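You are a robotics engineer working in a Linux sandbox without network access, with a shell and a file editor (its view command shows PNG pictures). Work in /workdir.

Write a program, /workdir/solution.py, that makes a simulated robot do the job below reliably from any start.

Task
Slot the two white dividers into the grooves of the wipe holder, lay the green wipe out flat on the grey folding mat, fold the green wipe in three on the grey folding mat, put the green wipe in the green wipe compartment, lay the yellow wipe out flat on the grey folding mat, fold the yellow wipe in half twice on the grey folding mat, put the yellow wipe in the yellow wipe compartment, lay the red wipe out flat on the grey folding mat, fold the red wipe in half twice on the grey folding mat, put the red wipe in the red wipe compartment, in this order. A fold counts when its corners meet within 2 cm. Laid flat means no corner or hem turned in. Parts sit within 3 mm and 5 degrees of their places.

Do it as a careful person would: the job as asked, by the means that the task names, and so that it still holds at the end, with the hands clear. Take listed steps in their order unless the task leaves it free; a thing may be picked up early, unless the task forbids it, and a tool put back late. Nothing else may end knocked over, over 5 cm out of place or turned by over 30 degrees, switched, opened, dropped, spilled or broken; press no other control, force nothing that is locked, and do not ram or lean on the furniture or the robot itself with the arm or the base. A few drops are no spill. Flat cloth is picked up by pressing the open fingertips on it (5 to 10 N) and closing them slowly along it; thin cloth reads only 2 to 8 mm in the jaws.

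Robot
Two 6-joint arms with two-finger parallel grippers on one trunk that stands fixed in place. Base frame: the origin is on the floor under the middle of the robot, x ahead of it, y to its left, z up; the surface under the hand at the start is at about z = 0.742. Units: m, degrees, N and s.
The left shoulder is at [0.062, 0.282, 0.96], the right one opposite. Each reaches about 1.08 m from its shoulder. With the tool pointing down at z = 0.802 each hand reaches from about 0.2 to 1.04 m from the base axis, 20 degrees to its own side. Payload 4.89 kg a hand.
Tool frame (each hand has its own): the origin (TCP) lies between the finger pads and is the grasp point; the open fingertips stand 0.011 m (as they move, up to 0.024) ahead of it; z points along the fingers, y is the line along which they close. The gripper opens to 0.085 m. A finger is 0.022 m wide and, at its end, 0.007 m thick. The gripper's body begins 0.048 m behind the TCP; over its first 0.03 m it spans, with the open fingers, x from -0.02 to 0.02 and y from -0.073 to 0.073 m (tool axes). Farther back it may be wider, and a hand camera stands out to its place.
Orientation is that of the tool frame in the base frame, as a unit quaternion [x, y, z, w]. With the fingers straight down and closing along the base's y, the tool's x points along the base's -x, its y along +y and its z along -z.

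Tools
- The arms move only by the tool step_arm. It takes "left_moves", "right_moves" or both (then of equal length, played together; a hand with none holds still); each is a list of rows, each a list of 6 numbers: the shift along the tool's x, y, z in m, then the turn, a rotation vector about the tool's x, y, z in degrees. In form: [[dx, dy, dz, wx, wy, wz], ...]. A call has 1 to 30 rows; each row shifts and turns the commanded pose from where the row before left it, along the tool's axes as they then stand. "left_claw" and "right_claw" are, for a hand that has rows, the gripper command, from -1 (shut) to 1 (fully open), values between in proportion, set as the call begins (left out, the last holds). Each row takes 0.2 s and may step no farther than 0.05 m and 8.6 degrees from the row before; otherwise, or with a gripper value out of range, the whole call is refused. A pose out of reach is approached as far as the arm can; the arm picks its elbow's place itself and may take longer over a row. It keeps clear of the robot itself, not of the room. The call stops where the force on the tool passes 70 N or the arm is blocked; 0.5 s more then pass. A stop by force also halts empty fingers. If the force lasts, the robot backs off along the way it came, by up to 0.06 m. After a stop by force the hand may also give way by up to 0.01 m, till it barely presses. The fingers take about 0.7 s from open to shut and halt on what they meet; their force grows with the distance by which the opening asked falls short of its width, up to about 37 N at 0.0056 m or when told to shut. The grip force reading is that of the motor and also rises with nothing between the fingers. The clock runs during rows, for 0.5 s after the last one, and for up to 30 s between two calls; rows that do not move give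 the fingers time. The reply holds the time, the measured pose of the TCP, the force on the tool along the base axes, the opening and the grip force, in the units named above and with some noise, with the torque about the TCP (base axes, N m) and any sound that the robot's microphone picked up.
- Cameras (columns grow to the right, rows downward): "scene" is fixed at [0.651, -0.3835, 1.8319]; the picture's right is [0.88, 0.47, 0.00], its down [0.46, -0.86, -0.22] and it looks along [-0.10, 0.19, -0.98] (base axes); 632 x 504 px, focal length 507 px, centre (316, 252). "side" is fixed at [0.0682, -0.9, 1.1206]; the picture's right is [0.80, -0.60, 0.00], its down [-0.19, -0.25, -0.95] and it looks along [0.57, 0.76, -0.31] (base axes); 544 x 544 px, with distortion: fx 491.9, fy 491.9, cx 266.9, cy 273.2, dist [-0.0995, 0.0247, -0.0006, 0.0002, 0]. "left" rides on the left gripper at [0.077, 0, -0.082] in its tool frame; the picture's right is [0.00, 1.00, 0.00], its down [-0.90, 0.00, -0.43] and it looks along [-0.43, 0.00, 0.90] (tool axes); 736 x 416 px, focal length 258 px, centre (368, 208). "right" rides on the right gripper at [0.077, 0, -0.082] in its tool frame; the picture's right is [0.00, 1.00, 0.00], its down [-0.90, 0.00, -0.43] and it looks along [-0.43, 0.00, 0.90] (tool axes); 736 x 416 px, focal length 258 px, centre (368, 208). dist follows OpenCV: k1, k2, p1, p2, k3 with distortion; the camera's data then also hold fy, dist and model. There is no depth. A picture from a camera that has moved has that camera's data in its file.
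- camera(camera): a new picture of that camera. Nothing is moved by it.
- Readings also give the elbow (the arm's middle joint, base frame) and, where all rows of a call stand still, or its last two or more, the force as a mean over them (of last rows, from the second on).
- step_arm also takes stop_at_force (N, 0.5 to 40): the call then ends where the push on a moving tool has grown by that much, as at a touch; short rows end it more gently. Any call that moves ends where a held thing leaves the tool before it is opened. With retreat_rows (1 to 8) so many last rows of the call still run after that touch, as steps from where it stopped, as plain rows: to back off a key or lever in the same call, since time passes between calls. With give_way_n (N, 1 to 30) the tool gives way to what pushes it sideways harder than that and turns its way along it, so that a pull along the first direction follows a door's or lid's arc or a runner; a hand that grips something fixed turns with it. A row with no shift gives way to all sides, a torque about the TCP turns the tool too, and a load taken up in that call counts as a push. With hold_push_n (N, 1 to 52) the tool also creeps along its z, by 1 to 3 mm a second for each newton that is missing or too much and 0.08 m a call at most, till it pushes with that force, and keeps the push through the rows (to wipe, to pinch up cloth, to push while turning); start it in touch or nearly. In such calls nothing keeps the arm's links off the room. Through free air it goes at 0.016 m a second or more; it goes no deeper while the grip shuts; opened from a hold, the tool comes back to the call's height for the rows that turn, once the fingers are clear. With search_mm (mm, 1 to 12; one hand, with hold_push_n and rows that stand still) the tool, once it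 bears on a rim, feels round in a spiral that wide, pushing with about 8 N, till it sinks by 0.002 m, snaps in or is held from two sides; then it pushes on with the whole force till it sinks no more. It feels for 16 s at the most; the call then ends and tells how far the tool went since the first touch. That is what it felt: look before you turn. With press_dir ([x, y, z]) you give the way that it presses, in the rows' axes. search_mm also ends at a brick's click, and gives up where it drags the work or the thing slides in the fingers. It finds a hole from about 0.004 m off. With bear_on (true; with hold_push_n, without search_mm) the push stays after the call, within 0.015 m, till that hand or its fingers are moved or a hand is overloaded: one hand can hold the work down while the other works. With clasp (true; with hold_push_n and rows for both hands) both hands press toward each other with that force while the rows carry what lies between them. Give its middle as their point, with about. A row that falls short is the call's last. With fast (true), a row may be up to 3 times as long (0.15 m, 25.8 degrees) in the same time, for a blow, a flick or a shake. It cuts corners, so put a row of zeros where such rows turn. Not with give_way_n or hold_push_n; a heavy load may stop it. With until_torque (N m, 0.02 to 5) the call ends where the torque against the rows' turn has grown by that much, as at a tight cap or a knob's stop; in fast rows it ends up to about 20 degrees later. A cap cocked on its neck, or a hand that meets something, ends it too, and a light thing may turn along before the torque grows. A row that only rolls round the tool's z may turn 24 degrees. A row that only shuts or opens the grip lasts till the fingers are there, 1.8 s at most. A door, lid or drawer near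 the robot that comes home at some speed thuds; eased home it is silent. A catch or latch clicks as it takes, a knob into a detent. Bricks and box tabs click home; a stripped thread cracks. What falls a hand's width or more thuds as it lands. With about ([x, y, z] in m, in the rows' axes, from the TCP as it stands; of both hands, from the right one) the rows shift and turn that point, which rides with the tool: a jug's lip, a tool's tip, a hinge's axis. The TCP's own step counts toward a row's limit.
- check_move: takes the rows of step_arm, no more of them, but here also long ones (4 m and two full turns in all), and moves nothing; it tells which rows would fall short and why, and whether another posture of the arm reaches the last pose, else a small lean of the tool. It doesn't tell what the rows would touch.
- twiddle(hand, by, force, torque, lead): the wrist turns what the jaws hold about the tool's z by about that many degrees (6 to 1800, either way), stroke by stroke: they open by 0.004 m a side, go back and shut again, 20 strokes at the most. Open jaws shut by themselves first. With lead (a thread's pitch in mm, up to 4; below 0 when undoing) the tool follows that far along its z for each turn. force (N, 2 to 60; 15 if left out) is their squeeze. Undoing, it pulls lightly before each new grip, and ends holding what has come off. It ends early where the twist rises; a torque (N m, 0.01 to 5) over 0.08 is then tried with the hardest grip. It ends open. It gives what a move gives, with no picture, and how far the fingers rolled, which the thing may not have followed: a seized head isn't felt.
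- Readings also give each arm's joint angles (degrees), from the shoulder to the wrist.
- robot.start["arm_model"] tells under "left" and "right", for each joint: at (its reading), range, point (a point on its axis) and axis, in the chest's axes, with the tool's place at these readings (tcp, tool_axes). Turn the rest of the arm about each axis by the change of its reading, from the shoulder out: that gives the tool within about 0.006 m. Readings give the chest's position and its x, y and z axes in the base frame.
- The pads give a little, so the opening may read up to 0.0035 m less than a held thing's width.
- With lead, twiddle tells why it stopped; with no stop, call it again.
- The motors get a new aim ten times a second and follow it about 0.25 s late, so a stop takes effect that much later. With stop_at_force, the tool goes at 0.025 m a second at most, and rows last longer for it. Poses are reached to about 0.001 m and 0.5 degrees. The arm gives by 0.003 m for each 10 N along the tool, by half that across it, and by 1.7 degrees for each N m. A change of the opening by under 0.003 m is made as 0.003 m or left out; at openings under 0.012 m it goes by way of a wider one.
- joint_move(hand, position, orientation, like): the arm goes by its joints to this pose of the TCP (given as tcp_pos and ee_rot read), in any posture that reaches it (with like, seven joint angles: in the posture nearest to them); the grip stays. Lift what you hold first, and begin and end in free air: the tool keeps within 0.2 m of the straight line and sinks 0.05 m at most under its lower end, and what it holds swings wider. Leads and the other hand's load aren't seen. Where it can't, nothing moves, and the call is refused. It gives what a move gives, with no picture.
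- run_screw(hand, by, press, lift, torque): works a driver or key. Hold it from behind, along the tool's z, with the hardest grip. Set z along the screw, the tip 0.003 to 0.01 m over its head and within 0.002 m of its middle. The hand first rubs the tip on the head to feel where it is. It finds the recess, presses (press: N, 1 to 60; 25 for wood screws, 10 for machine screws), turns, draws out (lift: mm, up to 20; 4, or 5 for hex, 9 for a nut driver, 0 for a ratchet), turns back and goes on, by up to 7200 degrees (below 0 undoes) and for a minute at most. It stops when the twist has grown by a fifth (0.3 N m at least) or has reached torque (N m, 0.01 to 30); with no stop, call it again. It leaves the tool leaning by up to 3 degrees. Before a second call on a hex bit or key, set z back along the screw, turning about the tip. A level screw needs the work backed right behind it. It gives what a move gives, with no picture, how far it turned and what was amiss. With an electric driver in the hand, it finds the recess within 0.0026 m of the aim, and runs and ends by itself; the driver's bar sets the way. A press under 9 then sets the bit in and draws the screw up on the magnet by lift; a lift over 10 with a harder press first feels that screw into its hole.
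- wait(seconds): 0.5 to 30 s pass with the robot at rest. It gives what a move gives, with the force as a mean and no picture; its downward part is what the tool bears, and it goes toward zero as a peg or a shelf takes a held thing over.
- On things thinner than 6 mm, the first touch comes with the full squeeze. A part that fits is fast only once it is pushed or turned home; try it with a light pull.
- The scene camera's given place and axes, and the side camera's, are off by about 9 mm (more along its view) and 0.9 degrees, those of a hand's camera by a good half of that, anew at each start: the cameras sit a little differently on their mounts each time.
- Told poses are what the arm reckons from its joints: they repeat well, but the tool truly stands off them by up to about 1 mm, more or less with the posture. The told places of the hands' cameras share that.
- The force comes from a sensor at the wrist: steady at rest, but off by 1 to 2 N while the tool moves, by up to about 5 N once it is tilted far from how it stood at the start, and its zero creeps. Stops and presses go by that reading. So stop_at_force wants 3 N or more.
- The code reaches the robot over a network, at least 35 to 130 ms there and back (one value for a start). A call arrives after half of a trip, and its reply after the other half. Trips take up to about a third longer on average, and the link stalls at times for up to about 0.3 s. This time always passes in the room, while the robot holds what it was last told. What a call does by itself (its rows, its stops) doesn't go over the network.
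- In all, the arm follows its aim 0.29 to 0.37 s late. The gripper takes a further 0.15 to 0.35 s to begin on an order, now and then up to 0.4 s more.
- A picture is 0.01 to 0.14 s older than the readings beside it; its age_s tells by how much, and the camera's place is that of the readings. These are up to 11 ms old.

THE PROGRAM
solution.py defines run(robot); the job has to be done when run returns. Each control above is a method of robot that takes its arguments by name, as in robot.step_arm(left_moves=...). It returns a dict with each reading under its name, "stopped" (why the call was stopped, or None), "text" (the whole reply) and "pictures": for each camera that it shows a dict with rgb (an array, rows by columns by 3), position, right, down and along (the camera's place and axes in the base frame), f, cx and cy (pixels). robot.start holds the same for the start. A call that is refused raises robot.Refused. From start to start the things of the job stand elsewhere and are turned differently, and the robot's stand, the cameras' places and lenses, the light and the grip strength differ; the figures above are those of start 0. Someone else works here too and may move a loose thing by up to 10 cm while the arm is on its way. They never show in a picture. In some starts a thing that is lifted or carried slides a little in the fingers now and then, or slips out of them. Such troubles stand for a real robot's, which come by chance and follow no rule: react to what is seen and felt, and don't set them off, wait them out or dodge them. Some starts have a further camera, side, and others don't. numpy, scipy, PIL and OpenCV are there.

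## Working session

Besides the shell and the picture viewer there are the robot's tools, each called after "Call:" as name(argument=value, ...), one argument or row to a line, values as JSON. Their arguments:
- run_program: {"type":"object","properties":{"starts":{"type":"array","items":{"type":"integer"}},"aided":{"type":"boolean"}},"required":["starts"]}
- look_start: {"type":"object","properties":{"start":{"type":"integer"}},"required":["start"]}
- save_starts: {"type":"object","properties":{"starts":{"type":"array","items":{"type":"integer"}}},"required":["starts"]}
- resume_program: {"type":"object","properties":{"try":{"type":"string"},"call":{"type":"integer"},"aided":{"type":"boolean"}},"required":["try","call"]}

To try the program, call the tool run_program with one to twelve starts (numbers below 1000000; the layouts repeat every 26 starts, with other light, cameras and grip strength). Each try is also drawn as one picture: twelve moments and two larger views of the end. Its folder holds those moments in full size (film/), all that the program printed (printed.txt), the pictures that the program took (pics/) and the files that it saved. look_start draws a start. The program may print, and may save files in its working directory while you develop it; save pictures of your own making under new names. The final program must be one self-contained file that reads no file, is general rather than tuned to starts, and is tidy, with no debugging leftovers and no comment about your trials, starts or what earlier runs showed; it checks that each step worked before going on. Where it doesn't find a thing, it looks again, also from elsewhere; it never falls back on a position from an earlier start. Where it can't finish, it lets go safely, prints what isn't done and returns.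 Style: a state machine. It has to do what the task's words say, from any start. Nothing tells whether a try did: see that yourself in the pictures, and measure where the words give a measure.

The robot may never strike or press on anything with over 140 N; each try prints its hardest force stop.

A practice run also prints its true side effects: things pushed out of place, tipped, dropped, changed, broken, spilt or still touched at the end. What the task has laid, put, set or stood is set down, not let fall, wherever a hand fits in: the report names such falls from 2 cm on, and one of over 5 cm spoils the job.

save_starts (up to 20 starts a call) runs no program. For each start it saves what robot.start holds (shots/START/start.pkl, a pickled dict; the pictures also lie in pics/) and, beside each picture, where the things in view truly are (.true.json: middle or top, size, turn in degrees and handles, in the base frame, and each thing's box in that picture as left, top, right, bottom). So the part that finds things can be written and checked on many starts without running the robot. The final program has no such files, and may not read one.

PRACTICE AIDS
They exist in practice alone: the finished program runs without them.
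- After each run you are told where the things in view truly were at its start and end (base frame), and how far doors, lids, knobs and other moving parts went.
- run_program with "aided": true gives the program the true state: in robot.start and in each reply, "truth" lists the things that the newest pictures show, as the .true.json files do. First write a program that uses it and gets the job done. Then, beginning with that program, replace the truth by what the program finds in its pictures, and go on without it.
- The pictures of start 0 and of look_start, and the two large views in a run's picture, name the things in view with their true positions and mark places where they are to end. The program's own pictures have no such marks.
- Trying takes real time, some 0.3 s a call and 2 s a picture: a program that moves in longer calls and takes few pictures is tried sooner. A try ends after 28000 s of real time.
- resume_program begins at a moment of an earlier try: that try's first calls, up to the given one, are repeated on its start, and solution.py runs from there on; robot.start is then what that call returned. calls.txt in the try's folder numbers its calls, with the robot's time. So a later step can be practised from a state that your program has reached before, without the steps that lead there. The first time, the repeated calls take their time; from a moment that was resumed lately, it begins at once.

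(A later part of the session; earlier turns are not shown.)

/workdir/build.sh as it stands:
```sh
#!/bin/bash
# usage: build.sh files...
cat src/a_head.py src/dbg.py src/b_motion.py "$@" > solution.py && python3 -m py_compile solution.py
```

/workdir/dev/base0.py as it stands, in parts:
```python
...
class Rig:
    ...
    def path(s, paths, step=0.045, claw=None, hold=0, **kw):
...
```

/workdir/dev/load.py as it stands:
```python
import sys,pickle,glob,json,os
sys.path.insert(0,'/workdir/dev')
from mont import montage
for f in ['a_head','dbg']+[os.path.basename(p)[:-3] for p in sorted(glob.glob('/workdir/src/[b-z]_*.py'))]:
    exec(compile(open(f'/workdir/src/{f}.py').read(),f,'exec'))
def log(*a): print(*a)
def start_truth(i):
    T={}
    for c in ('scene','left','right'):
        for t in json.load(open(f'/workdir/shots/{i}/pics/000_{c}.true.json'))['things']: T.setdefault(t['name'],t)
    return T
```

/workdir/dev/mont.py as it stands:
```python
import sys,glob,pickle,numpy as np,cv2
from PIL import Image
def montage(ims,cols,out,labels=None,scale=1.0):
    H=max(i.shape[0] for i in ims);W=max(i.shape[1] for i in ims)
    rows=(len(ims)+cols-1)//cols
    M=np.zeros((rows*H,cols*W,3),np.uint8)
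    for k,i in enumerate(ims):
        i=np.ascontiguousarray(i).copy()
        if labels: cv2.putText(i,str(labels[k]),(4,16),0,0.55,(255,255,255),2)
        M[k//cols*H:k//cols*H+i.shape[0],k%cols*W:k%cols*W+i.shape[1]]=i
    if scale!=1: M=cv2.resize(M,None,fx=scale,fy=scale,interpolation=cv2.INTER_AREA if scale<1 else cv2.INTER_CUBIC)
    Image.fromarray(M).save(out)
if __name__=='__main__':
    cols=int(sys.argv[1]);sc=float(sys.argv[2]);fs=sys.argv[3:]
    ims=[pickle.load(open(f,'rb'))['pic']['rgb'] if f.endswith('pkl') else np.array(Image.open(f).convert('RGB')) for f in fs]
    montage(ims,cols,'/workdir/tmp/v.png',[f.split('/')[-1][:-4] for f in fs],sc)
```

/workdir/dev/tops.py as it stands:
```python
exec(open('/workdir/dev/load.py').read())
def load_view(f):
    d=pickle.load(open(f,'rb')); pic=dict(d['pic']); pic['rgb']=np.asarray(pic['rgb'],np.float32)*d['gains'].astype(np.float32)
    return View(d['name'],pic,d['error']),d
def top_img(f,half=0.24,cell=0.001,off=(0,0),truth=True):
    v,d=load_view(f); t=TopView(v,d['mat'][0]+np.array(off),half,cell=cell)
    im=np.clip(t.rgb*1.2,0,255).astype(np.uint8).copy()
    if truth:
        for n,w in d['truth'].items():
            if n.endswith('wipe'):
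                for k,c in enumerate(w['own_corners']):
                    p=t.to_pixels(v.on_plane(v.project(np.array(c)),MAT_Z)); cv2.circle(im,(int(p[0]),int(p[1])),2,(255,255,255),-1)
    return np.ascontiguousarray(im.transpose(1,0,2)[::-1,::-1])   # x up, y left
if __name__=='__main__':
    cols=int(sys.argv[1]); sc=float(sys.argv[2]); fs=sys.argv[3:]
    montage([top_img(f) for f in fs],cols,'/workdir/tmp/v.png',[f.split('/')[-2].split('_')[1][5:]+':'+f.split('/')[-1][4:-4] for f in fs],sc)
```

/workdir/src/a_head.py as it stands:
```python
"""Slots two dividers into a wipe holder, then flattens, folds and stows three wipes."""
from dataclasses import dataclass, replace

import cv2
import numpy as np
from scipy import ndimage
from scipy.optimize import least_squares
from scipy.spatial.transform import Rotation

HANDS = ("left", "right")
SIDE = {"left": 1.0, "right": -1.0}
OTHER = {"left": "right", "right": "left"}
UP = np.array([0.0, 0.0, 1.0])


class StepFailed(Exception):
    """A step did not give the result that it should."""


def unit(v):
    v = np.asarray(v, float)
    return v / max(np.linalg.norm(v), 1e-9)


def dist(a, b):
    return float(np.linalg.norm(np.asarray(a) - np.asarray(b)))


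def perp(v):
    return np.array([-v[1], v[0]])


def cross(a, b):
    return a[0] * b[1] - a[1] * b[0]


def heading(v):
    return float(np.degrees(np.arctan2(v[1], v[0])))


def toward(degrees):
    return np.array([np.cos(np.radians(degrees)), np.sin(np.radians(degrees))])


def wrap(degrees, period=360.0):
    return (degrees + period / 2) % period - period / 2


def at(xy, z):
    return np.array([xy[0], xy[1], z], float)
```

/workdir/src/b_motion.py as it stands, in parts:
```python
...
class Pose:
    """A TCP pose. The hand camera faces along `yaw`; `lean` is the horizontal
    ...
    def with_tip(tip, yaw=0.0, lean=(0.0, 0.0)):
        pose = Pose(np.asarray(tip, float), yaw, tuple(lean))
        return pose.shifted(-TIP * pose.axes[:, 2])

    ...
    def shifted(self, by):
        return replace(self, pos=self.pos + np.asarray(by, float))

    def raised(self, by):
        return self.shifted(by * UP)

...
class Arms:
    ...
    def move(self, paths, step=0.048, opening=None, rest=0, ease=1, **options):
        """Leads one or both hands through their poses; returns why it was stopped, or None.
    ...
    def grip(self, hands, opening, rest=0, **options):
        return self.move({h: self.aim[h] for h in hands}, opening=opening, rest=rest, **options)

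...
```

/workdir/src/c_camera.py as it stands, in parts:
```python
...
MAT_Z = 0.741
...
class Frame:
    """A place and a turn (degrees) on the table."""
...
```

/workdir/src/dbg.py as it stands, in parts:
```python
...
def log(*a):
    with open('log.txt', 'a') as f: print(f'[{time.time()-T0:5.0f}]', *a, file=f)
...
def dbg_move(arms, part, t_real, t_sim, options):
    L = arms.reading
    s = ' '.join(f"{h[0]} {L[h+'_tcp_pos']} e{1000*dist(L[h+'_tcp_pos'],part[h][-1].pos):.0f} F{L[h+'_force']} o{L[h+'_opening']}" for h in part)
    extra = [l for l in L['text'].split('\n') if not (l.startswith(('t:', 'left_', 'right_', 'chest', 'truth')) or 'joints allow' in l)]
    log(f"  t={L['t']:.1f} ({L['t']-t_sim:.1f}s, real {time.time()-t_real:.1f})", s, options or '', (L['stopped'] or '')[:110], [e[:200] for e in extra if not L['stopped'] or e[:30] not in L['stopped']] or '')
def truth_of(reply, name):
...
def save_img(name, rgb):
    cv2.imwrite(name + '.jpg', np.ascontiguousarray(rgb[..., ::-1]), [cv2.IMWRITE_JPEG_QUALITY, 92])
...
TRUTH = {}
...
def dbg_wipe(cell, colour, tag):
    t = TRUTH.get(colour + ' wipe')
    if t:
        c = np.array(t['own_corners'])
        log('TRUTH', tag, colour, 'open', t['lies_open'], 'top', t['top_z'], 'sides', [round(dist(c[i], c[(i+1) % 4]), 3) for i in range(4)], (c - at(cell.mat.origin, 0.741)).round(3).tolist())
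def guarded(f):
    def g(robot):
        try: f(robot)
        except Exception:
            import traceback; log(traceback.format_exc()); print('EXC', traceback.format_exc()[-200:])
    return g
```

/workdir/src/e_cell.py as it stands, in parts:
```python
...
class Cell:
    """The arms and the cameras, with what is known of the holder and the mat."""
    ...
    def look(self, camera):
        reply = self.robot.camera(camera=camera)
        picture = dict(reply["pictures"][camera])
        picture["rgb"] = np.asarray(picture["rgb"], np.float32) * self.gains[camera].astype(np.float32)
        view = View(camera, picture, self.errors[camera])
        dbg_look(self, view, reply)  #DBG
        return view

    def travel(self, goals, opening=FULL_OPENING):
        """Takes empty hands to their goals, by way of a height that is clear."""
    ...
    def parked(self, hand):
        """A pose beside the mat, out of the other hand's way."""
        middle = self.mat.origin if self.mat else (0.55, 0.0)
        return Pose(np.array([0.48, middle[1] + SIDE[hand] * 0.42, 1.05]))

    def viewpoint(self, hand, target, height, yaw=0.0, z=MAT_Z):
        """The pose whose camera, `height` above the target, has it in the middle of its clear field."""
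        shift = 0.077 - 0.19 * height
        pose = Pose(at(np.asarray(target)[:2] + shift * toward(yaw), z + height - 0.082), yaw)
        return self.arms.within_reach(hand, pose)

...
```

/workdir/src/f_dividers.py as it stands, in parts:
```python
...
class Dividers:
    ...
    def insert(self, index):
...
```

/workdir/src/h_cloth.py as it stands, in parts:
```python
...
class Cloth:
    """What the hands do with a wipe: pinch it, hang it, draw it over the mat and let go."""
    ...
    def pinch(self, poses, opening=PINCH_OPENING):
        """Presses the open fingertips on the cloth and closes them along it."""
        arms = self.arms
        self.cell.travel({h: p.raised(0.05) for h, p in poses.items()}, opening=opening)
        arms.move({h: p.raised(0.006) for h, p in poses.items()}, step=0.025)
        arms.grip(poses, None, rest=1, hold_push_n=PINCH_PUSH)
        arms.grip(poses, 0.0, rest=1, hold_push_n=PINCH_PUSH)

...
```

View /workdir/tmp/v.png

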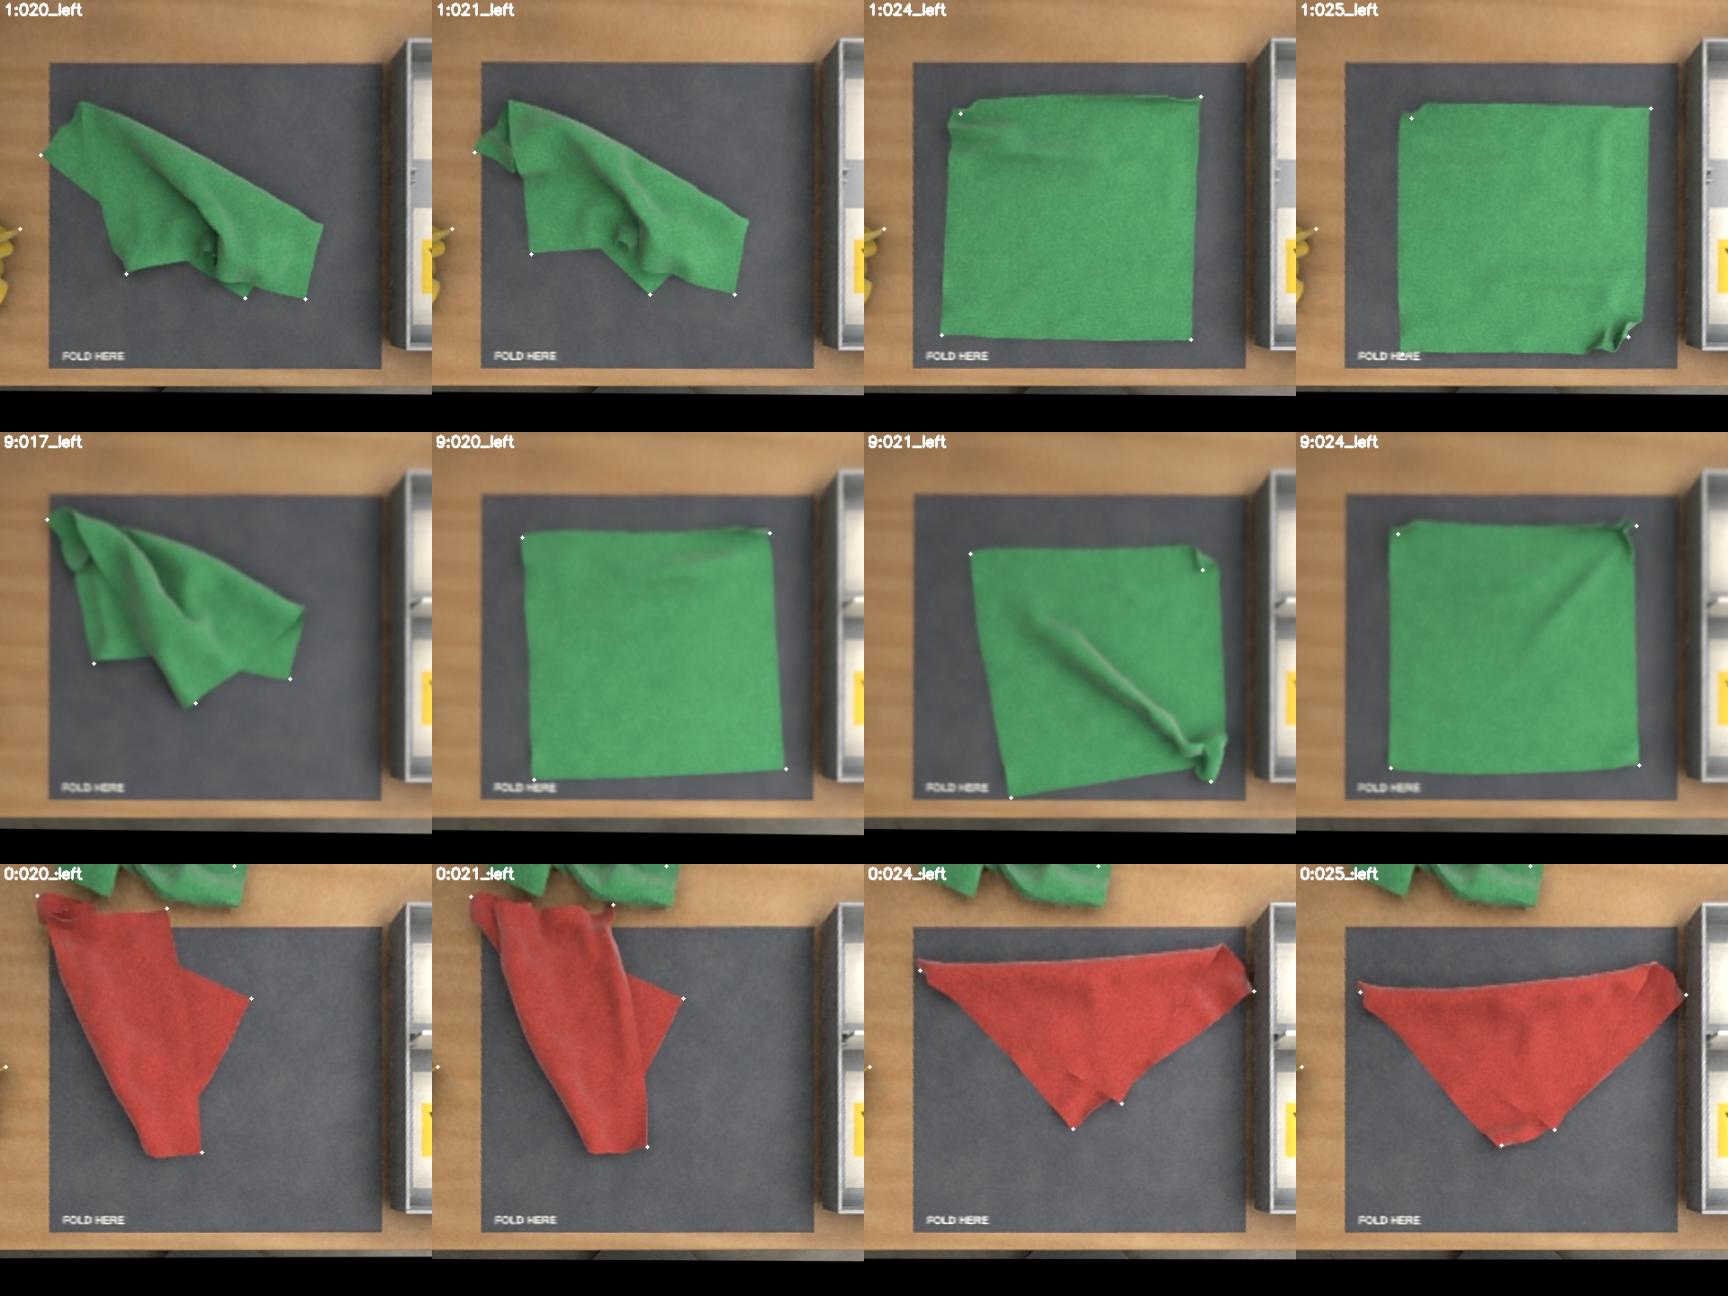

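```bash
cd /workdir && grep -n "camera" runs/007_start9/calls.txt | tail -8; cut -c1-200 runs/007_start2/log.txt | tail -16 | head -9; for k in 8 14; do grep -E "TRUTH|FAILED|pinch|far pair|corners$|width|limit" runs/007_start$k/log.txt | cut -c1-200; done; python3 - <<'E'
import json
for i in (0,1,2,3):
    for t in json.load(open(f'/workdir/shots/{i}/pics/000_scene.true.json'))['things']:
        if t['name'].endswith('wipe') and i==0: print(t)
E
```

```text
50:50 74.7 s camera
57:57 86.9 s camera
59:59 89.2 s camera
64:64 99.1 s camera
74:74 115.7 s camera
81:81 128.0 s camera
83:83 130.2 s camera
88:88 141.2 s camera
[  113]   t=69.7 (2.5s, real 2.4) l [0.438, 0.3733, 0.8152] e1 F[0.1, -0.4, 0.2] o0.0405 {'fast': True}  
[  115]   t=70.9 (1.2s, real 1.7) l [0.4373, 0.3733, 0.771] e0 F[0.3, -0.2, 0.2] o0.0405   
[  117]   t=72.1 (1.2s, real 2.3) l [0.4375, 0.3731, 0.7663] e5 F[-0.1, -0.2, 0.5] o0.0405 {'hold_push_n': 7.0}  
[  123]   t=73.9 (1.8s, real 5.7) l [0.4377, 0.3731, 0.765] e1 F[-17.0, -4.9, 64.7] o0.0 {'hold_push_n': 7.0}  
[  133]   t=79.5 (5.6s, real 9.7) l [0.3281, -0.237, 1.1435] e2 F[-0.4, 0.4, -0.1] o0.0   
[  133] Traceback (most recent call last):
  File "solution.py", line 88, in g
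    try: f(robot)
         ~^^^^^^^
[  135] TRUTH hang yellow open 0.16 top 1.134 sides [0.147, 0.144, 0.206, 0.196] [[-0.249, -0.093, 0.173], [-0.204, -0.185, 0.067], [-0.188, -0.08, 0.164], [-0.215, -0.119, 0.364]]
[  161] TRUTH lay0 yellow open 0.44 top 0.779 sides [0.118, 0.099, 0.202, 0.201] [[-0.068, 0.043, 0.011], [-0.094, -0.072, 0.003], [-0.044, 0.013, 0.001], [0.098, 0.156, 0.009]]
[  161] far pair
[  161] pinch [0.1171 0.1589] [-0.0446 -0.0671]
[  186] FAILED the wipe is not in the fingers
[  203] TRUTH lay1 yellow open 0.46 top 0.778 sides [0.125, 0.086, 0.228, 0.209] [[-0.057, 0.06, 0.01], [-0.082, -0.062, 0.003], [-0.042, 0.014, 0.001], [0.115, 0.179, 0.001]]
[  204] far pair
[  204] pinch [0.1223 0.1789] [-0.0302 -0.058 ]
[  234] FAILED the wipe is not in the fingers
[  249] TRUTH lay2 yellow open 0.45 top 0.778 sides [0.125, 0.077, 0.238, 0.208] [[-0.049, 0.071, 0.01], [-0.084, -0.049, 0.003], [-0.04, 0.014, 0.001], [0.124, 0.186, 0.0]]
[  250] far pair
[  250] pinch [0.1323 0.1867] [-0.0318 -0.048 ]
[  277] FAILED the wipe is not in the fingers
[  282]   t=128.8 (1.3s, real 4.8) l [0.6218, 0.2331, 0.7667] e11 F[-0.2, -1.1, 3.3] o0.0036 r [0.4553, -0.0044, 0.7674] e11 F[0.3, -0.5, 2.1] o0.0  stopped in row 2 (right hand): the force on the too
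[  293] TRUTH end yellow open 0.43 top 0.78 sides [0.125, 0.075, 0.233, 0.203] [[-0.042, 0.08, 0.01], [-0.084, -0.037, 0.003], [-0.035, 0.02, 0.001], [0.134, 0.181, 0.002]]
[  146] TRUTH hang red open 0.12 top 1.146 sides [0.232, 0.19, 0.16, 0.149] [[-0.129, -0.112, 0.192], [-0.22, -0.127, 0.405], [-0.212, -0.136, 0.215], [-0.2, -0.078, 0.066]]
[  175] TRUTH lay0 red open 0.45 top 0.768 sides [0.239, 0.199, 0.185, 0.224] [[0.037, -0.048, 0.001], [0.142, 0.165, 0.024], [0.016, 0.012, 0.003], [-0.166, 0.047, 0.008]]
[  175] far pair
[  175] pinch [0.145  0.1579] [-0.1194  0.0288]
[  215] FAILED the wipe is not in the fingers
[  229] TRUTH lay1 red open 0.47 top 0.768 sides [0.252, 0.213, 0.188, 0.229] [[0.04, -0.049, 0.001], [0.156, 0.175, 0.002], [0.017, 0.013, 0.003], [-0.168, 0.046, 0.005]]
[  229] far pair
[  229] pinch [0.1438 0.1639] [-0.1213  0.0297]
[  276] TRUTH hang red open 0.18 top 1.054 sides [0.247, 0.237, 0.261, 0.194] [[-0.2, -0.033, 0.141], [-0.205, 0.159, 0.296], [-0.199, 0.024, 0.101], [-0.25, -0.174, 0.264]]
[  282] width 0.33833122001702415
[  283] TRUTH taut red open 0.18 top 1.054 sides [0.248, 0.237, 0.234, 0.179] [[-0.225, -0.03, 0.17], [-0.206, 0.183, 0.296], [-0.232, 0.013, 0.133], [-0.229, -0.191, 0.248]]
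[  303] TRUTH lay2 red open 0.52 top 0.765 sides [0.252, 0.249, 0.249, 0.184] [[-0.028, -0.035, 0.004], [0.133, 0.159, 0.002], [-0.07, 0.015, 0.001], [0.074, -0.188, 0.002]]
[  303] corners
[  303] pinch [-0.0518  0.0096] [ 0.0758 -0.1752]
[  306]   t=136.0 (1.0s, real 0.6) l [0.635, -0.0925, 0.8036] e33 F[0.2, -0.1, -0.4] o0.0284 r [0.7656, -0.2826, 0.8045] e34 F[-2.8, -0.1, 4.2] o0.0284  stopped in row 2 (right hand): the force on the
[  310] FAILED the wipe is not in the fingers
[  316] TRUTH end red open 0.52 top 0.765 sides [0.252, 0.249, 0.249, 0.184] [[-0.028, -0.035, 0.004], [0.133, 0.159, 0.002], [-0.07, 0.015, 0.001], [0.074, -0.188, 0.002]]
{'name': 'green wipe', 'centre': [0.797, 0.071, 0.754], 'corners': [[0.725, -0.031, 0.75], [0.813, -0.041, 0.753], [0.857, 0.116, 0.751], [0.758, 0.168, 0.753]], 'top_z': 0.793, 'own_corners': [[0.825, 0.111, 0.741], [0.758, 0.168, 0.753], [0.774, -0.025, 0.741], [0.88, 0.017, 0.743]], 'lies_open': 0.29, 'box': [422, 168, 505, 259]}
{'name': 'yellow wipe', 'centre': [0.503, 0.321, 0.756], 'corners': [[0.423, 0.423, 0.753], [0.456, 0.262, 0.745], [0.549, 0.222, 0.754], [0.563, 0.42, 0.754]], 'top_z': 0.801, 'own_corners': [[0.481, 0.269, 0.741], [0.549, 0.222, 0.754], [0.501, 0.393, 0.744], [0.45, 0.409, 0.741]], 'lies_open': 0.35, 'box': [368, 19, 442, 108]}
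{'name': 'red wipe', 'centre': [0.726, 0.407, 0.757], 'corners': [[0.671, 0.46, 0.766], [0.633, 0.367, 0.76], [0.833, 0.349, 0.744], [0.765, 0.482, 0.743]], 'top_z': 0.799, 'own_corners': [[0.687, 0.435, 0.741], [0.633, 0.367, 0.76], [0.809, 0.396, 0.741], [0.765, 0.482, 0.743]], 'lies_open': 0.26, 'box': [460, 44, 540, 118]}
```

```bash
cd /workdir && cat > dev/restore.py <<'E'


def restore(robot, run_dir):
    import glob
    k = int(run_dir.split('start')[1]) % 26
    if 'arm_model' not in robot.start:
        s0 = pickle.load(open(f'/workdir/shots/{k}/start.pkl', 'rb'))
        robot.start['arm_model'] = s0['arm_model']
        robot.start.setdefault('chest position', s0['chest position'])
    cell = Cell(robot)
    for f in sorted(glob.glob(f'/workdir/runs/{run_dir}/look*.pkl')):
        d = pickle.load(open(f, 'rb'))
        if d['mat'] is None: continue
        cell.errors[d['name']], cell.gains[d['name']] = d['error'], d['gains']
        cell.mat, cell.holder = Frame(*d['mat']), Frame(*d['holder'])
    return cell
E
cat > dev/e6.py <<'E'

def corners_now(cell, colour='green'):
    cell.look('scene')
    return np.array(TRUTH[colour + ' wipe']['own_corners'])

def run(robot):
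    cell = restore(robot, '007_start9'); arms = cell.arms
    cell.travel({h: cell.parked(h) for h in HANDS})
    n = [0]
    def snap(hand):
        p = robot.camera(camera=hand)['pictures'][hand]['rgb']; n[0] += 1
        save_img(f'snap{n[0]:02d}', np.asarray(p)[130:340, 228:508])
    def trial(hand, p, yaw, opening):
        log('TRIAL', p - cell.mat.origin, yaw, opening)
        pose = Pose.with_tip(at(p, MAT_Z), yaw)
        cell.travel({hand: pose.raised(0.05), OTHER[hand]: cell.parked(OTHER[hand])}, opening=opening)
        arms.move({hand: pose.raised(0.006)}, step=0.025)
        arms.grip([hand], None, rest=1, hold_push_n=7); snap(hand)
        arms.grip([hand], 0.0, rest=1, hold_push_n=7); snap(hand)
        arms.move({hand: pose.raised(0.025)}, step=0.015); snap(hand)
        arms.move({hand: pose.raised(0.003)}, step=0.015)
        arms.grip([hand], opening)
        arms.move({hand: pose.raised(0.03)}, step=0.015)
        arms.grip([hand], 0.085); snap(hand)
        cell.travel({hand: pose.raised(0.2)})
    def frame(k):
        c = corners_now(cell)[:, :2]
        return c[k], unit(c[(k + 1) % 4] - c[k]), unit(c[k - 1] - c[k])
    # corners: 0 far-left, 1 near-left, 2 near-right, 3 far-right
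    c, u, v = frame(1); trial('left', c + 0.022 * v + 0.014 * u, 90, 0.028)      # closing across the near hem, both on cloth
    c, u, v = frame(2); trial('right', c + 0.020 * (u + v), 45, 0.028)           # closing across the diagonal
    c, u, v = frame(0); trial('left', c + 0.024 * (u + v), -45, 0.028)           # closing along the diagonal
    c, u, v = frame(0); trial('left', c + 0.135 * u + 0.008 * v, 90, 0.028)      # closing along the left hem
    c, u, v = frame(3); trial('right', c + 0.135 * v + 0.011 * u, 0, 0.028)      # across right hem, outer finger off
    c, u, v = frame(0); trial('left', c + 0.135 * v + 0.016 * u, 90, 0.02)       # far hem, narrow
    cell.travel({'left': cell.viewpoint('left', cell.mat.origin, 0.40), 'right': cell.parked('right')}); cell.look('left'); dbg_wipe(cell, 'green', 'end')
run = guarded(run)
E
./build.sh src/[c-h]_*.py dev/restore.py dev/e6.py
```

```text
(no output)
```

Call:
resume_program(
  try="007_start9",
  call=64,
  aided=true,
)

```text
start 9: the program ran to its end; ended at 227 s after 99 calls; force stops 0; side effects: none; picture: runs/008_start9/film.png
truly, at the start (base frame, m): white divider middle [0.851, -0.315, 0.78], turned -90.0 degrees; white divider middle [0.895, -0.315, 0.78], turned -90.0 degrees; green wipe middle [0.945, 0.1, 0.756], its own corners [[0.969, 0.131, 0.741], [0.907, 0.194, 0.763], [0.848, 0.034, 0.741], [0.963, -0.002, 0.745]], 31% lying open; grey folding mat top [0.638, 0.045, 0.741], turned -90.0 degrees; green wipe compartment top [0.744, -0.323, 0.744], turned -90.0 degrees; yellow wipe middle [0.548, 0.394, 0.756], its own corners [[0.52, 0.358, 0.741], [0.583, 0.293, 0.75], [0.608, 0.481, 0.741], [0.471, 0.508, 0.744]], 36% lying open; yellow wipe compartment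 top [0.582, -0.237, 0.744], turned -90.0 degrees; red wipe middle [0.806, 0.421, 0.756], its own corners [[0.778, 0.449, 0.741], [0.701, 0.412, 0.753], [0.884, 0.385, 0.742], [0.916, 0.487, 0.746]], 35% lying open; red wipe compartment top [0.582, -0.409, 0.744], turned -90.0 degrees
truly, at the end (base frame, m): white divider middle [0.673, -0.238, 0.772], turned -90.0 degrees; white divider middle [0.895, -0.305, 0.78], turned -90.0 degrees; green wipe middle [0.622, 0.037, 0.744], its own corners [[0.727, 0.188, 0.744], [0.486, 0.163, 0.745], [0.503, -0.112, 0.749], [0.744, -0.08, 0.759]], 92% lying open; grey folding mat top [0.638, 0.045, 0.741], turned -90.0 degrees; green wipe compartment top [0.744, -0.323, 0.744], turned -90.0 degrees; yellow wipe middle [0.548, 0.394, 0.756], its own corners [[0.52, 0.358, 0.741], [0.583, 0.293, 0.75], [0.608, 0.481, 0.741], [0.471, 0.508, 0.744]], 36% lying open; yellow wipe compartment top [0.582, -0.237, 0.744], turned -90.0 degrees; red wipe middle [0.806, 0.421, 0.756], its own corners [[0.778, 0.449, 0.741], [0.701, 0.412, 0.753], [0.884, 0.385, 0.742], [0.916, 0.487, 0.746]], 35% lying open; red wipe compartment top [0.582, -0.409, 0.744], turned -90.0 degrees
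```

```bash
cd /workdir && grep -E "TRIAL|hold_push|TRUTH|Trace" runs/008_start9/log.txt | cut -c1-150; python3 - <<'E'
exec(open('/workdir/dev/tops.py').read().split("if __name__")[0])
fs=sorted(glob.glob('runs/008_start9/snap*.jpg'))
ims=[np.clip(cv2.imread(f)[...,::-1]*1.3,0,255).astype(np.uint8) for f in fs]
ims=[ims[4*t+s] for s in range(4) for t in range(6)]
montage(ims,6,'tmp/v.png',None,1.1)
E
```

```text
[  141] TRIAL [-0.1235  0.1132] 90 0.028
[  145]   t=106.7 (1.2s, real 1.6) l [0.5148, 0.1589, 0.7665] e5 F[-3.7, 0.5, 6.1] o0.0281 {'hold_push_n': 7}  
[  152]   t=109.3 (2.6s, real 5.6) l [0.5155, 0.1587, 0.7675] e2 F[-0.5, -0.2, 4.9] o0.0076 {'hold_push_n': 7}  
[  170] TRIAL [-0.1174 -0.1289] 45 0.028
[  174]   t=126.7 (1.2s, real 1.3) r [0.5212, -0.0835, 0.7672] e4 F[0.3, 0.5, 2.0] o0.0281 {'hold_push_n': 7}  
[  188]   t=132.9 (6.2s, real 12.8) r [0.5214, -0.0834, 0.7673] e1 F[-0.7, -0.7, 6.1] o0.0024 {'hold_push_n': 7}  
[  203] TRIAL [0.087  0.1192] -45 0.028
[  207]   t=148.1 (1.2s, real 1.6) l [0.7256, 0.165, 0.7669] e4 F[-1.0, 0.3, 3.7] o0.0284 {'hold_push_n': 7}  
[  218]   t=154.2 (6.1s, real 10.2) l [0.7269, 0.1657, 0.7669] e2 F[3.0, 2.7, 5.8] o0.0012 {'hold_push_n': 7}  
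[  233] TRIAL [-0.031   0.1208] 90 0.028
[  237]   t=169.6 (1.2s, real 1.7) l [0.6072, 0.1659, 0.7668] e4 F[0.2, -0.6, 1.2] o0.0281 {'hold_push_n': 7}  
[  251]   t=175.8 (6.2s, real 13.0) l [0.6079, 0.1651, 0.7683] e2 F[0.4, -3.9, 7.3] o0.0064 {'hold_push_n': 7}  
[  270] TRIAL [-0.0227 -0.1238] 0 0.028
[  274]   t=193.1 (1.2s, real 1.5) r [0.6155, -0.0782, 0.7668] e4 F[-0.2, -0.4, 1.9] o0.0284 {'hold_push_n': 7}  
[  281]   t=195.8 (2.7s, real 6.0) r [0.6161, -0.0775, 0.7674] e1 F[-1.3, 1.8, 7.1] o0.002 {'hold_push_n': 7}  
[  297] TRIAL [0.081  0.0067] 90 0.02
[  302]   t=211.5 (1.2s, real 1.9) l [0.7192, 0.0522, 0.7671] e4 F[-1.4, 1.0, 4.4] o0.0204 {'hold_push_n': 7}  
[  310]   t=214.3 (2.8s, real 6.6) l [0.7195, 0.0519, 0.7667] e1 F[-1.3, -1.1, 7.2] o0.0 {'hold_push_n': 7}  
[  326] TRUTH end green open 0.92 top 0.759 sides [0.242, 0.276, 0.243, 0.269] [[0.089, 0.142, 0.003], [-0.152, 0.117, 0.004], [-0.135, -0.158, 0.008]
```

View /workdir/tmp/v.png

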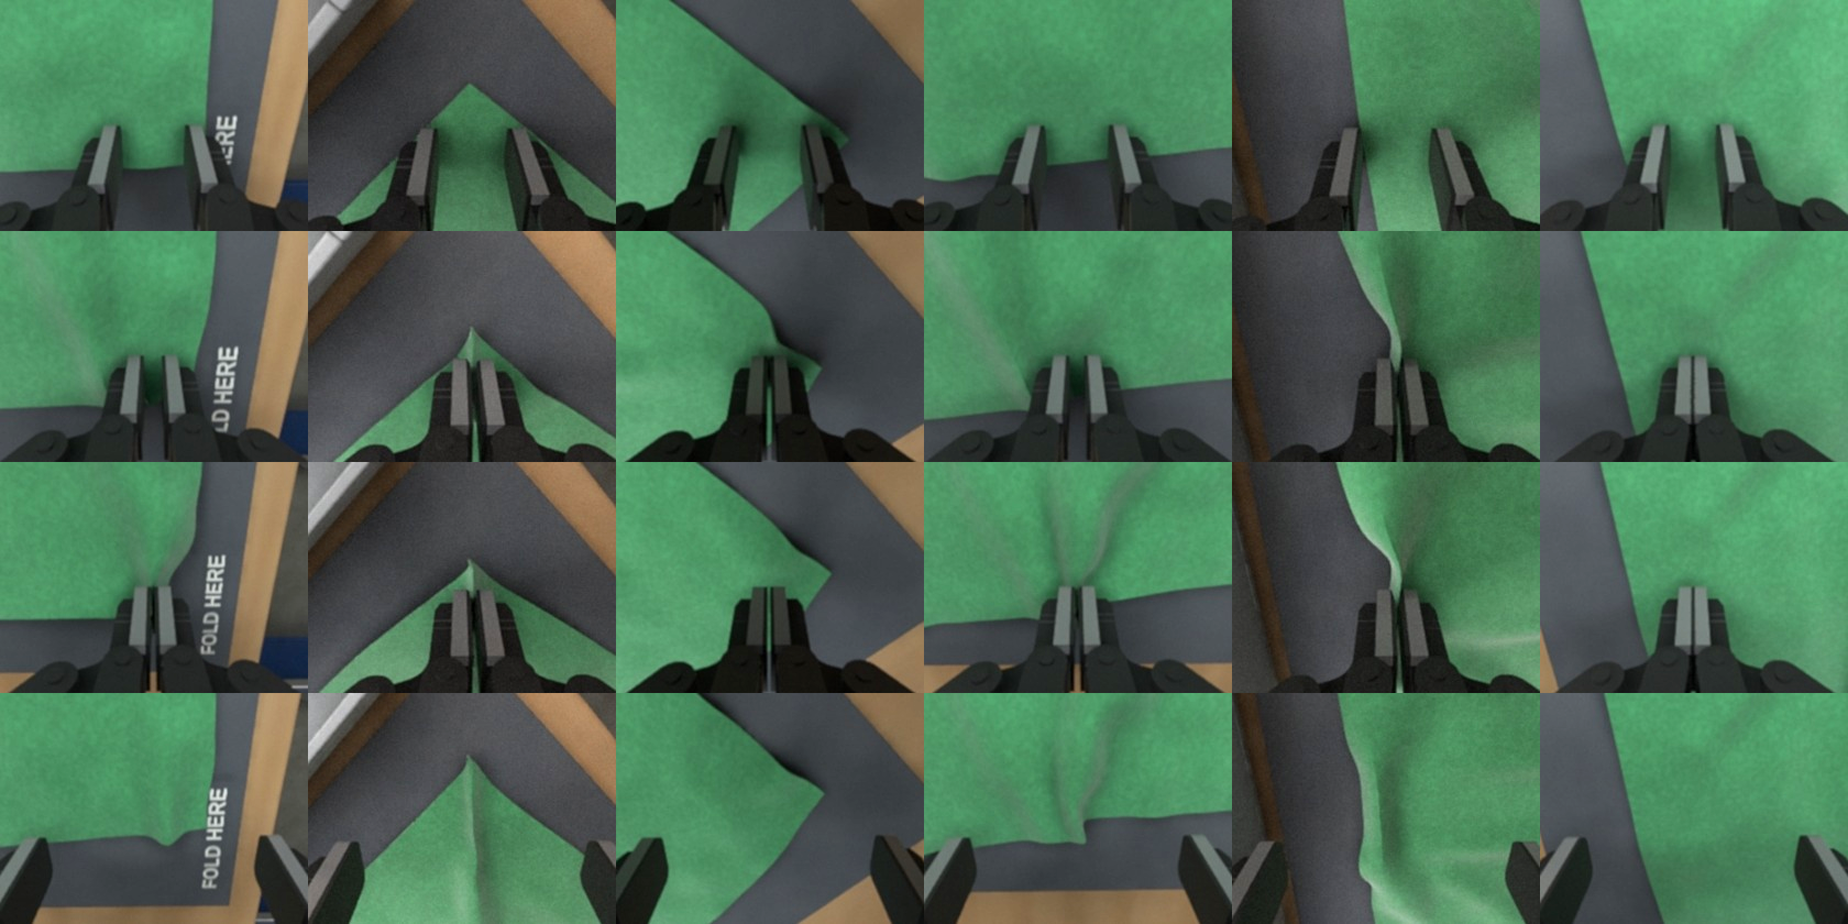

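```bash
cd /workdir && python3 - <<'E'
s=open('src/dbg.py').read()
s=s.replace("    L = arms.reading\n","    L = arms.reading\n    for t in L.get('truth') or []:\n        if t['name'].endswith('wipe'): TRUTH[t['name']] = t\n")
s+='''NSNAP = [0]
def snap(robot, hand, crop=True):
    p = np.asarray(robot.camera(camera=hand)['pictures'][hand]['rgb']); NSNAP[0] += 1
    save_img(f'snap{NSNAP[0]:02d}', p[110:340, 208:528] if crop else p)
'''
open('src/dbg.py','w').write(s)
E
cat > dev/snaps.py <<'E'
import sys,glob,cv2,numpy as np
sys.path.insert(0,'/workdir/dev')
from mont import montage
cols=int(sys.argv[1]);sc=float(sys.argv[2]);fs=sys.argv[3:]
montage([np.clip(cv2.imread(f)[...,::-1]*1.25,0,255).astype(np.uint8) for f in fs],cols,'/workdir/tmp/v.png',[f.split('/')[-1][4:-4] for f in fs],sc)
E
cat > dev/e7.py <<'E'

def run(robot):
    cell = restore(robot, '007_start9'); arms = cell.arms; cloth = Cloth(cell)
    def C(): return np.array(TRUTH['green wipe']['own_corners'])[:, :2]
    def T(tag): dbg_wipe(cell, 'green', tag)
    def over():
        cell.travel({'left': cell.viewpoint('left', cell.mat.origin, 0.36), 'right': cell.parked('right')}); cell.look('left')
    cell.look('left'); T('start')
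    # iron the far-right corner
    c = C(); d = unit(c[3] - c[1])
    p = Pose.with_tip(at(c[3] - 0.04 * d, MAT_Z + 0.004), heading(d))
    cell.travel({'right': p.raised(0.04), 'left': cell.parked('left')}, opening=0.0); snap(robot, 'right')
    arms.move({'right': [p, p.shifted(at(0.055 * d, 0))]}, step=0.012); T('swept')
    arms.move({'right': p.raised(0.04)}); T('up'); snap(robot, 'right')
    q = Pose.with_tip(at(C()[3] - 0.008 * d, MAT_Z), heading(d))
    arms.move({'right': q.raised(0.006)}); arms.grip(['right'], None, rest=3, hold_push_n=7); T('pressed')
    arms.move({'right': p.raised(0.04)}); T('up'); snap(robot, 'right')
    # fold near to far
    c = C(); W = 0.036; inset = 0.016
    start = {'left': c[1] + inset * unit(c[0] - c[1]) + 0.016 * unit(c[2] - c[1]), 'right': c[2] + inset * unit(c[3] - c[2]) + 0.016 * unit(c[1] - c[2])}
    end = {'left': c[0] + 0.024 * unit(c[1] - c[0]) + 0.016 * unit(c[3] - c[0]), 'right': c[3] + 0.024 * unit(c[2] - c[3]) + 0.016 * unit(c[0] - c[3])}
    yaw = {'left': -90, 'right': 90}
    cloth.pinch({h: Pose.with_tip(at(start[h], MAT_Z), yaw[h]) for h in HANDS}, W); T('pinched')
    def arc(h, n=8):
        return [Pose.with_tip(at((start[h] + end[h]) / 2 - np.cos(a) * (end[h] - start[h]) / 2, MAT_Z + 0.004 + 0.006 * a / np.pi + 0.085 * np.sin(a)), yaw[h]) for a in np.linspace(0, np.pi, n + 1)[1:]]
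    arms.move({h: arc(h) for h in HANDS}, step=0.025); T('carried'); snap(robot, 'left'); snap(robot, 'right')
    arms.grip(HANDS, 0.05); T('opened'); snap(robot, 'left'); snap(robot, 'right')
    arms.move({h: arms.aim[h].shifted([0.06, 0, -0.003]) for h in HANDS}, step=0.012); T('swept'); snap(robot, 'left'); snap(robot, 'right')
    over(); T('fold 1')
    # second fold, left end to right end, one hand
    c = C(); top = (c[0] + c[1]) / 2; far = (c[2] + c[3]) / 2; u = unit(far - top); back = -perp(u)
    start = {'left': top + 0.055 * back + inset * u}; end = {'left': far + 0.055 * back - 0.024 * u}; yaw = {'left': 0}
    cloth.pinch({'left': Pose.with_tip(at(start['left'], MAT_Z + 0.003), 0)}, W); T('pinched'); snap(robot, 'left')
    A = arc('left')
    arms.move({'left': A[:4]}, step=0.025); T('apex'); cell.look('scene'); snap(robot, 'left')
    arms.move({'left': A[4:]}, step=0.025); T('carried'); snap(robot, 'left')
    arms.grip(['left'], 0.05); T('opened'); snap(robot, 'left')
    arms.move({'left': arms.aim['left'].shifted(at(0.055 * u, 0))}, step=0.012); T('swept'); snap(robot, 'left')
    over(); T('fold 2')
run = guarded(run)
E
./build.sh src/[c-h]_*.py dev/restore.py dev/e7.py
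```

```text
(no output)
```

Call:
resume_program(
  try="007_start9",
  call=64,
  aided=true,
)

```text
start 9: the program ran to its end; ended at 151 s after 44 calls; force stops 0; side effects: none; picture: runs/009_start9/film.png
truly, at the start (base frame, m): white divider middle [0.851, -0.315, 0.78], turned -90.0 degrees; white divider middle [0.895, -0.315, 0.78], turned -90.0 degrees; green wipe middle [0.945, 0.1, 0.756], its own corners [[0.969, 0.131, 0.741], [0.907, 0.194, 0.763], [0.848, 0.034, 0.741], [0.963, -0.002, 0.745]], 31% lying open; grey folding mat top [0.638, 0.045, 0.741], turned -90.0 degrees; green wipe compartment top [0.744, -0.323, 0.744], turned -90.0 degrees; yellow wipe middle [0.548, 0.394, 0.756], its own corners [[0.52, 0.358, 0.741], [0.583, 0.293, 0.75], [0.608, 0.481, 0.741], [0.471, 0.508, 0.744]], 36% lying open; yellow wipe compartment top [0.582, -0.237, 0.744], turned -90.0 degrees; red wipe middle [0.806, 0.421, 0.756], its own corners [[0.778, 0.449, 0.741], [0.701, 0.412, 0.753], [0.884, 0.385, 0.742], [0.916, 0.487, 0.746]], 35% lying open; red wipe compartment top [0.582, -0.409, 0.744], turned -90.0 degrees
truly, at the end (base frame, m): white divider middle [0.673, -0.238, 0.772], turned -90.0 degrees; white divider middle [0.895, -0.305, 0.78], turned -90.0 degrees; green wipe middle [0.724, -0.01, 0.749], its own corners [[0.802, 0.065, 0.742], [0.763, -0.093, 0.744], [0.797, -0.078, 0.749], [0.77, -0.09, 0.742]], 33% lying open; grey folding mat top [0.638, 0.045, 0.741], turned -90.0 degrees; green wipe compartment top [0.744, -0.323, 0.744], turned -90.0 degrees; yellow wipe middle [0.548, 0.394, 0.756], its own corners [[0.52, 0.358, 0.741], [0.583, 0.293, 0.75], [0.608, 0.481, 0.741], [0.471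, 0.508, 0.744]], 36% lying open; yellow wipe compartment top [0.582, -0.237, 0.744], turned -90.0 degrees; red wipe middle [0.806, 0.421, 0.756], its own corners [[0.778, 0.449, 0.741], [0.701, 0.412, 0.753], [0.884, 0.385, 0.742], [0.916, 0.487, 0.746]], 35% lying open; red wipe compartment top [0.582, -0.409, 0.744], turned -90.0 degrees
```

```bash
cd /workdir && R=$(ls -d runs/* | tail -1) && grep -E "hold_push|TRUTH|Trace|Error|stopped" $R/log.txt | cut -c1-210; python3 dev/snaps.py 5 1 $R/snap*; cp tmp/v.png tmp/a.png; python3 dev/tops.py 3 1 $R/look00[2-9]*
```

```text
[    1] TRUTH start green open 0.98 top 0.757 sides [0.267, 0.279, 0.255, 0.27] [[0.121, 0.139, 0.003], [-0.146, 0.126, 0.001], [-0.134, -0.153, 0.001], [0.12, -0.131, 0.016]]
[   10] TRUTH swept green open 0.99 top 0.753 sides [0.267, 0.279, 0.275, 0.272] [[0.121, 0.139, 0.003], [-0.146, 0.126, 0.001], [-0.134, -0.153, 0.001], [0.14, -0.132, 0.011]]
[   13] TRUTH up green open 0.99 top 0.759 sides [0.267, 0.279, 0.267, 0.272] [[0.121, 0.139, 0.003], [-0.146, 0.126, 0.001], [-0.134, -0.153, 0.001], [0.132, -0.132, 0.018]]
[   20]   t=109.4 (1.7s, real 4.2) r [0.7654, -0.0807, 0.767] e4 F[-2.4, -0.9, 8.0] o0.0 {'hold_push_n': 7}  
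[   20] TRUTH pressed green open 0.99 top 0.75 sides [0.267, 0.279, 0.279, 0.273] [[0.121, 0.139, 0.003], [-0.146, 0.126, 0.001], [-0.134, -0.153, 0.001], [0.144, -0.133, 0.001]]
[   22] TRUTH up green open 0.99 top 0.755 sides [0.267, 0.279, 0.272, 0.273] [[0.121, 0.139, 0.003], [-0.146, 0.126, 0.001], [-0.134, -0.153, 0.001], [0.137, -0.133, 0.014]]
[   29]   t=116.5 (1.2s, real 1.8) l [0.5092, 0.1576, 0.7659] e4 F[0.5, -0.1, 1.2] o0.036 r [0.5191, -0.0902, 0.7667] e4 F[0.2, 0.4, 0.5] o0.036 {'hold_push_n': 7.0}  
[   34]   t=118.5 (2.0s, real 5.5) l [0.5098, 0.1574, 0.7669] e1 F[2.0, -1.6, 6.8] o0.0024 r [0.519, -0.0902, 0.7678] e1 F[-0.8, -0.5, 7.3] o0.002 {'hold_push_n': 7.0}  
[   34] TRUTH pinched green open 0.95 top 0.757 sides [0.244, 0.273, 0.247, 0.275] [[0.116, 0.14, 0.005], [-0.128, 0.125, 0.003], [-0.12, -0.148, 0.002], [0.126, -0.135, 0.015]]
[   46] TRUTH carried green open 0.46 top 0.766 sides [0.021, 0.266, 0.016, 0.275] [[0.116, 0.14, 0.005], [0.097, 0.134, 0.013], [0.112, -0.132, 0.011], [0.128, -0.135, 0.012]]
[   55] TRUTH opened green open 0.46 top 0.763 sides [0.018, 0.272, 0.021, 0.275] [[0.116, 0.14, 0.005], [0.106, 0.136, 0.019], [0.106, -0.136, 0.012], [0.127, -0.135, 0.014]]
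[   62] TRUTH swept green open 0.52 top 0.756 sides [0.022, 0.267, 0.008, 0.276] [[0.117, 0.141, 0.002], [0.136, 0.135, 0.012], [0.137, -0.132, 0.011], [0.132, -0.135, 0.005]]
[   68] TRUTH fold 1 green open 0.53 top 0.757 sides [0.021, 0.269, 0.022, 0.276] [[0.117, 0.141, 0.002], [0.131, 0.135, 0.016], [0.154, -0.133, 0.01], [0.132, -0.135, 0.007]]
[   72]   t=136.6 (1.1s, real 1.7) l [0.7086, 0.1644, 0.7687] e5 F[-0.7, -0.1, -0.7] o0.036 {'hold_push_n': 7.0}  
[   78]   t=139.4 (2.8s, real 6.1) l [0.7085, 0.165, 0.7676] e1 F[1.5, 1.2, 5.6] o0.0024 {'hold_push_n': 7.0}  
[   78] TRUTH pinched green open 0.53 top 0.762 sides [0.017, 0.273, 0.031, 0.276] [[0.117, 0.141, 0.002], [0.12, 0.147, 0.018], [0.158, -0.123, 0.009], [0.129, -0.135, 0.011]]
[   85] TRUTH apex green open 0.42 top 0.848 sides [0.131, 0.186, 0.031, 0.26] [[0.127, 0.125, 0.017], [0.127, 0.03, 0.107], [0.158, -0.124, 0.007], [0.129, -0.135, 0.011]]
[   92] TRUTH carried green open 0.33 top 0.776 sides [0.165, 0.04, 0.031, 0.164] [[0.166, 0.025, 0.001], [0.122, -0.134, 0.01], [0.16, -0.123, 0.008], [0.131, -0.135, 0.008]]
[   97] TRUTH opened green open 0.34 top 0.774 sides [0.168, 0.039, 0.031, 0.165] [[0.166, 0.025, 0.001], [0.124, -0.138, 0.004], [0.16, -0.124, 0.007], [0.132, -0.136, 0.003]]
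[  103] TRUTH swept green open 0.33 top 0.774 sides [0.163, 0.038, 0.031, 0.158] [[0.164, 0.019, 0.001], [0.125, -0.139, 0.003], [0.159, -0.124, 0.009], [0.132, -0.136, 0.001]]
[  108] TRUTH fold 2 green open 0.33 top 0.774 sides [0.163, 0.037, 0.03, 0.158] [[0.164, 0.019, 0.001], [0.125, -0.139, 0.003], [0.159, -0.124, 0.008], [0.132, -0.136, 0.001]]
```

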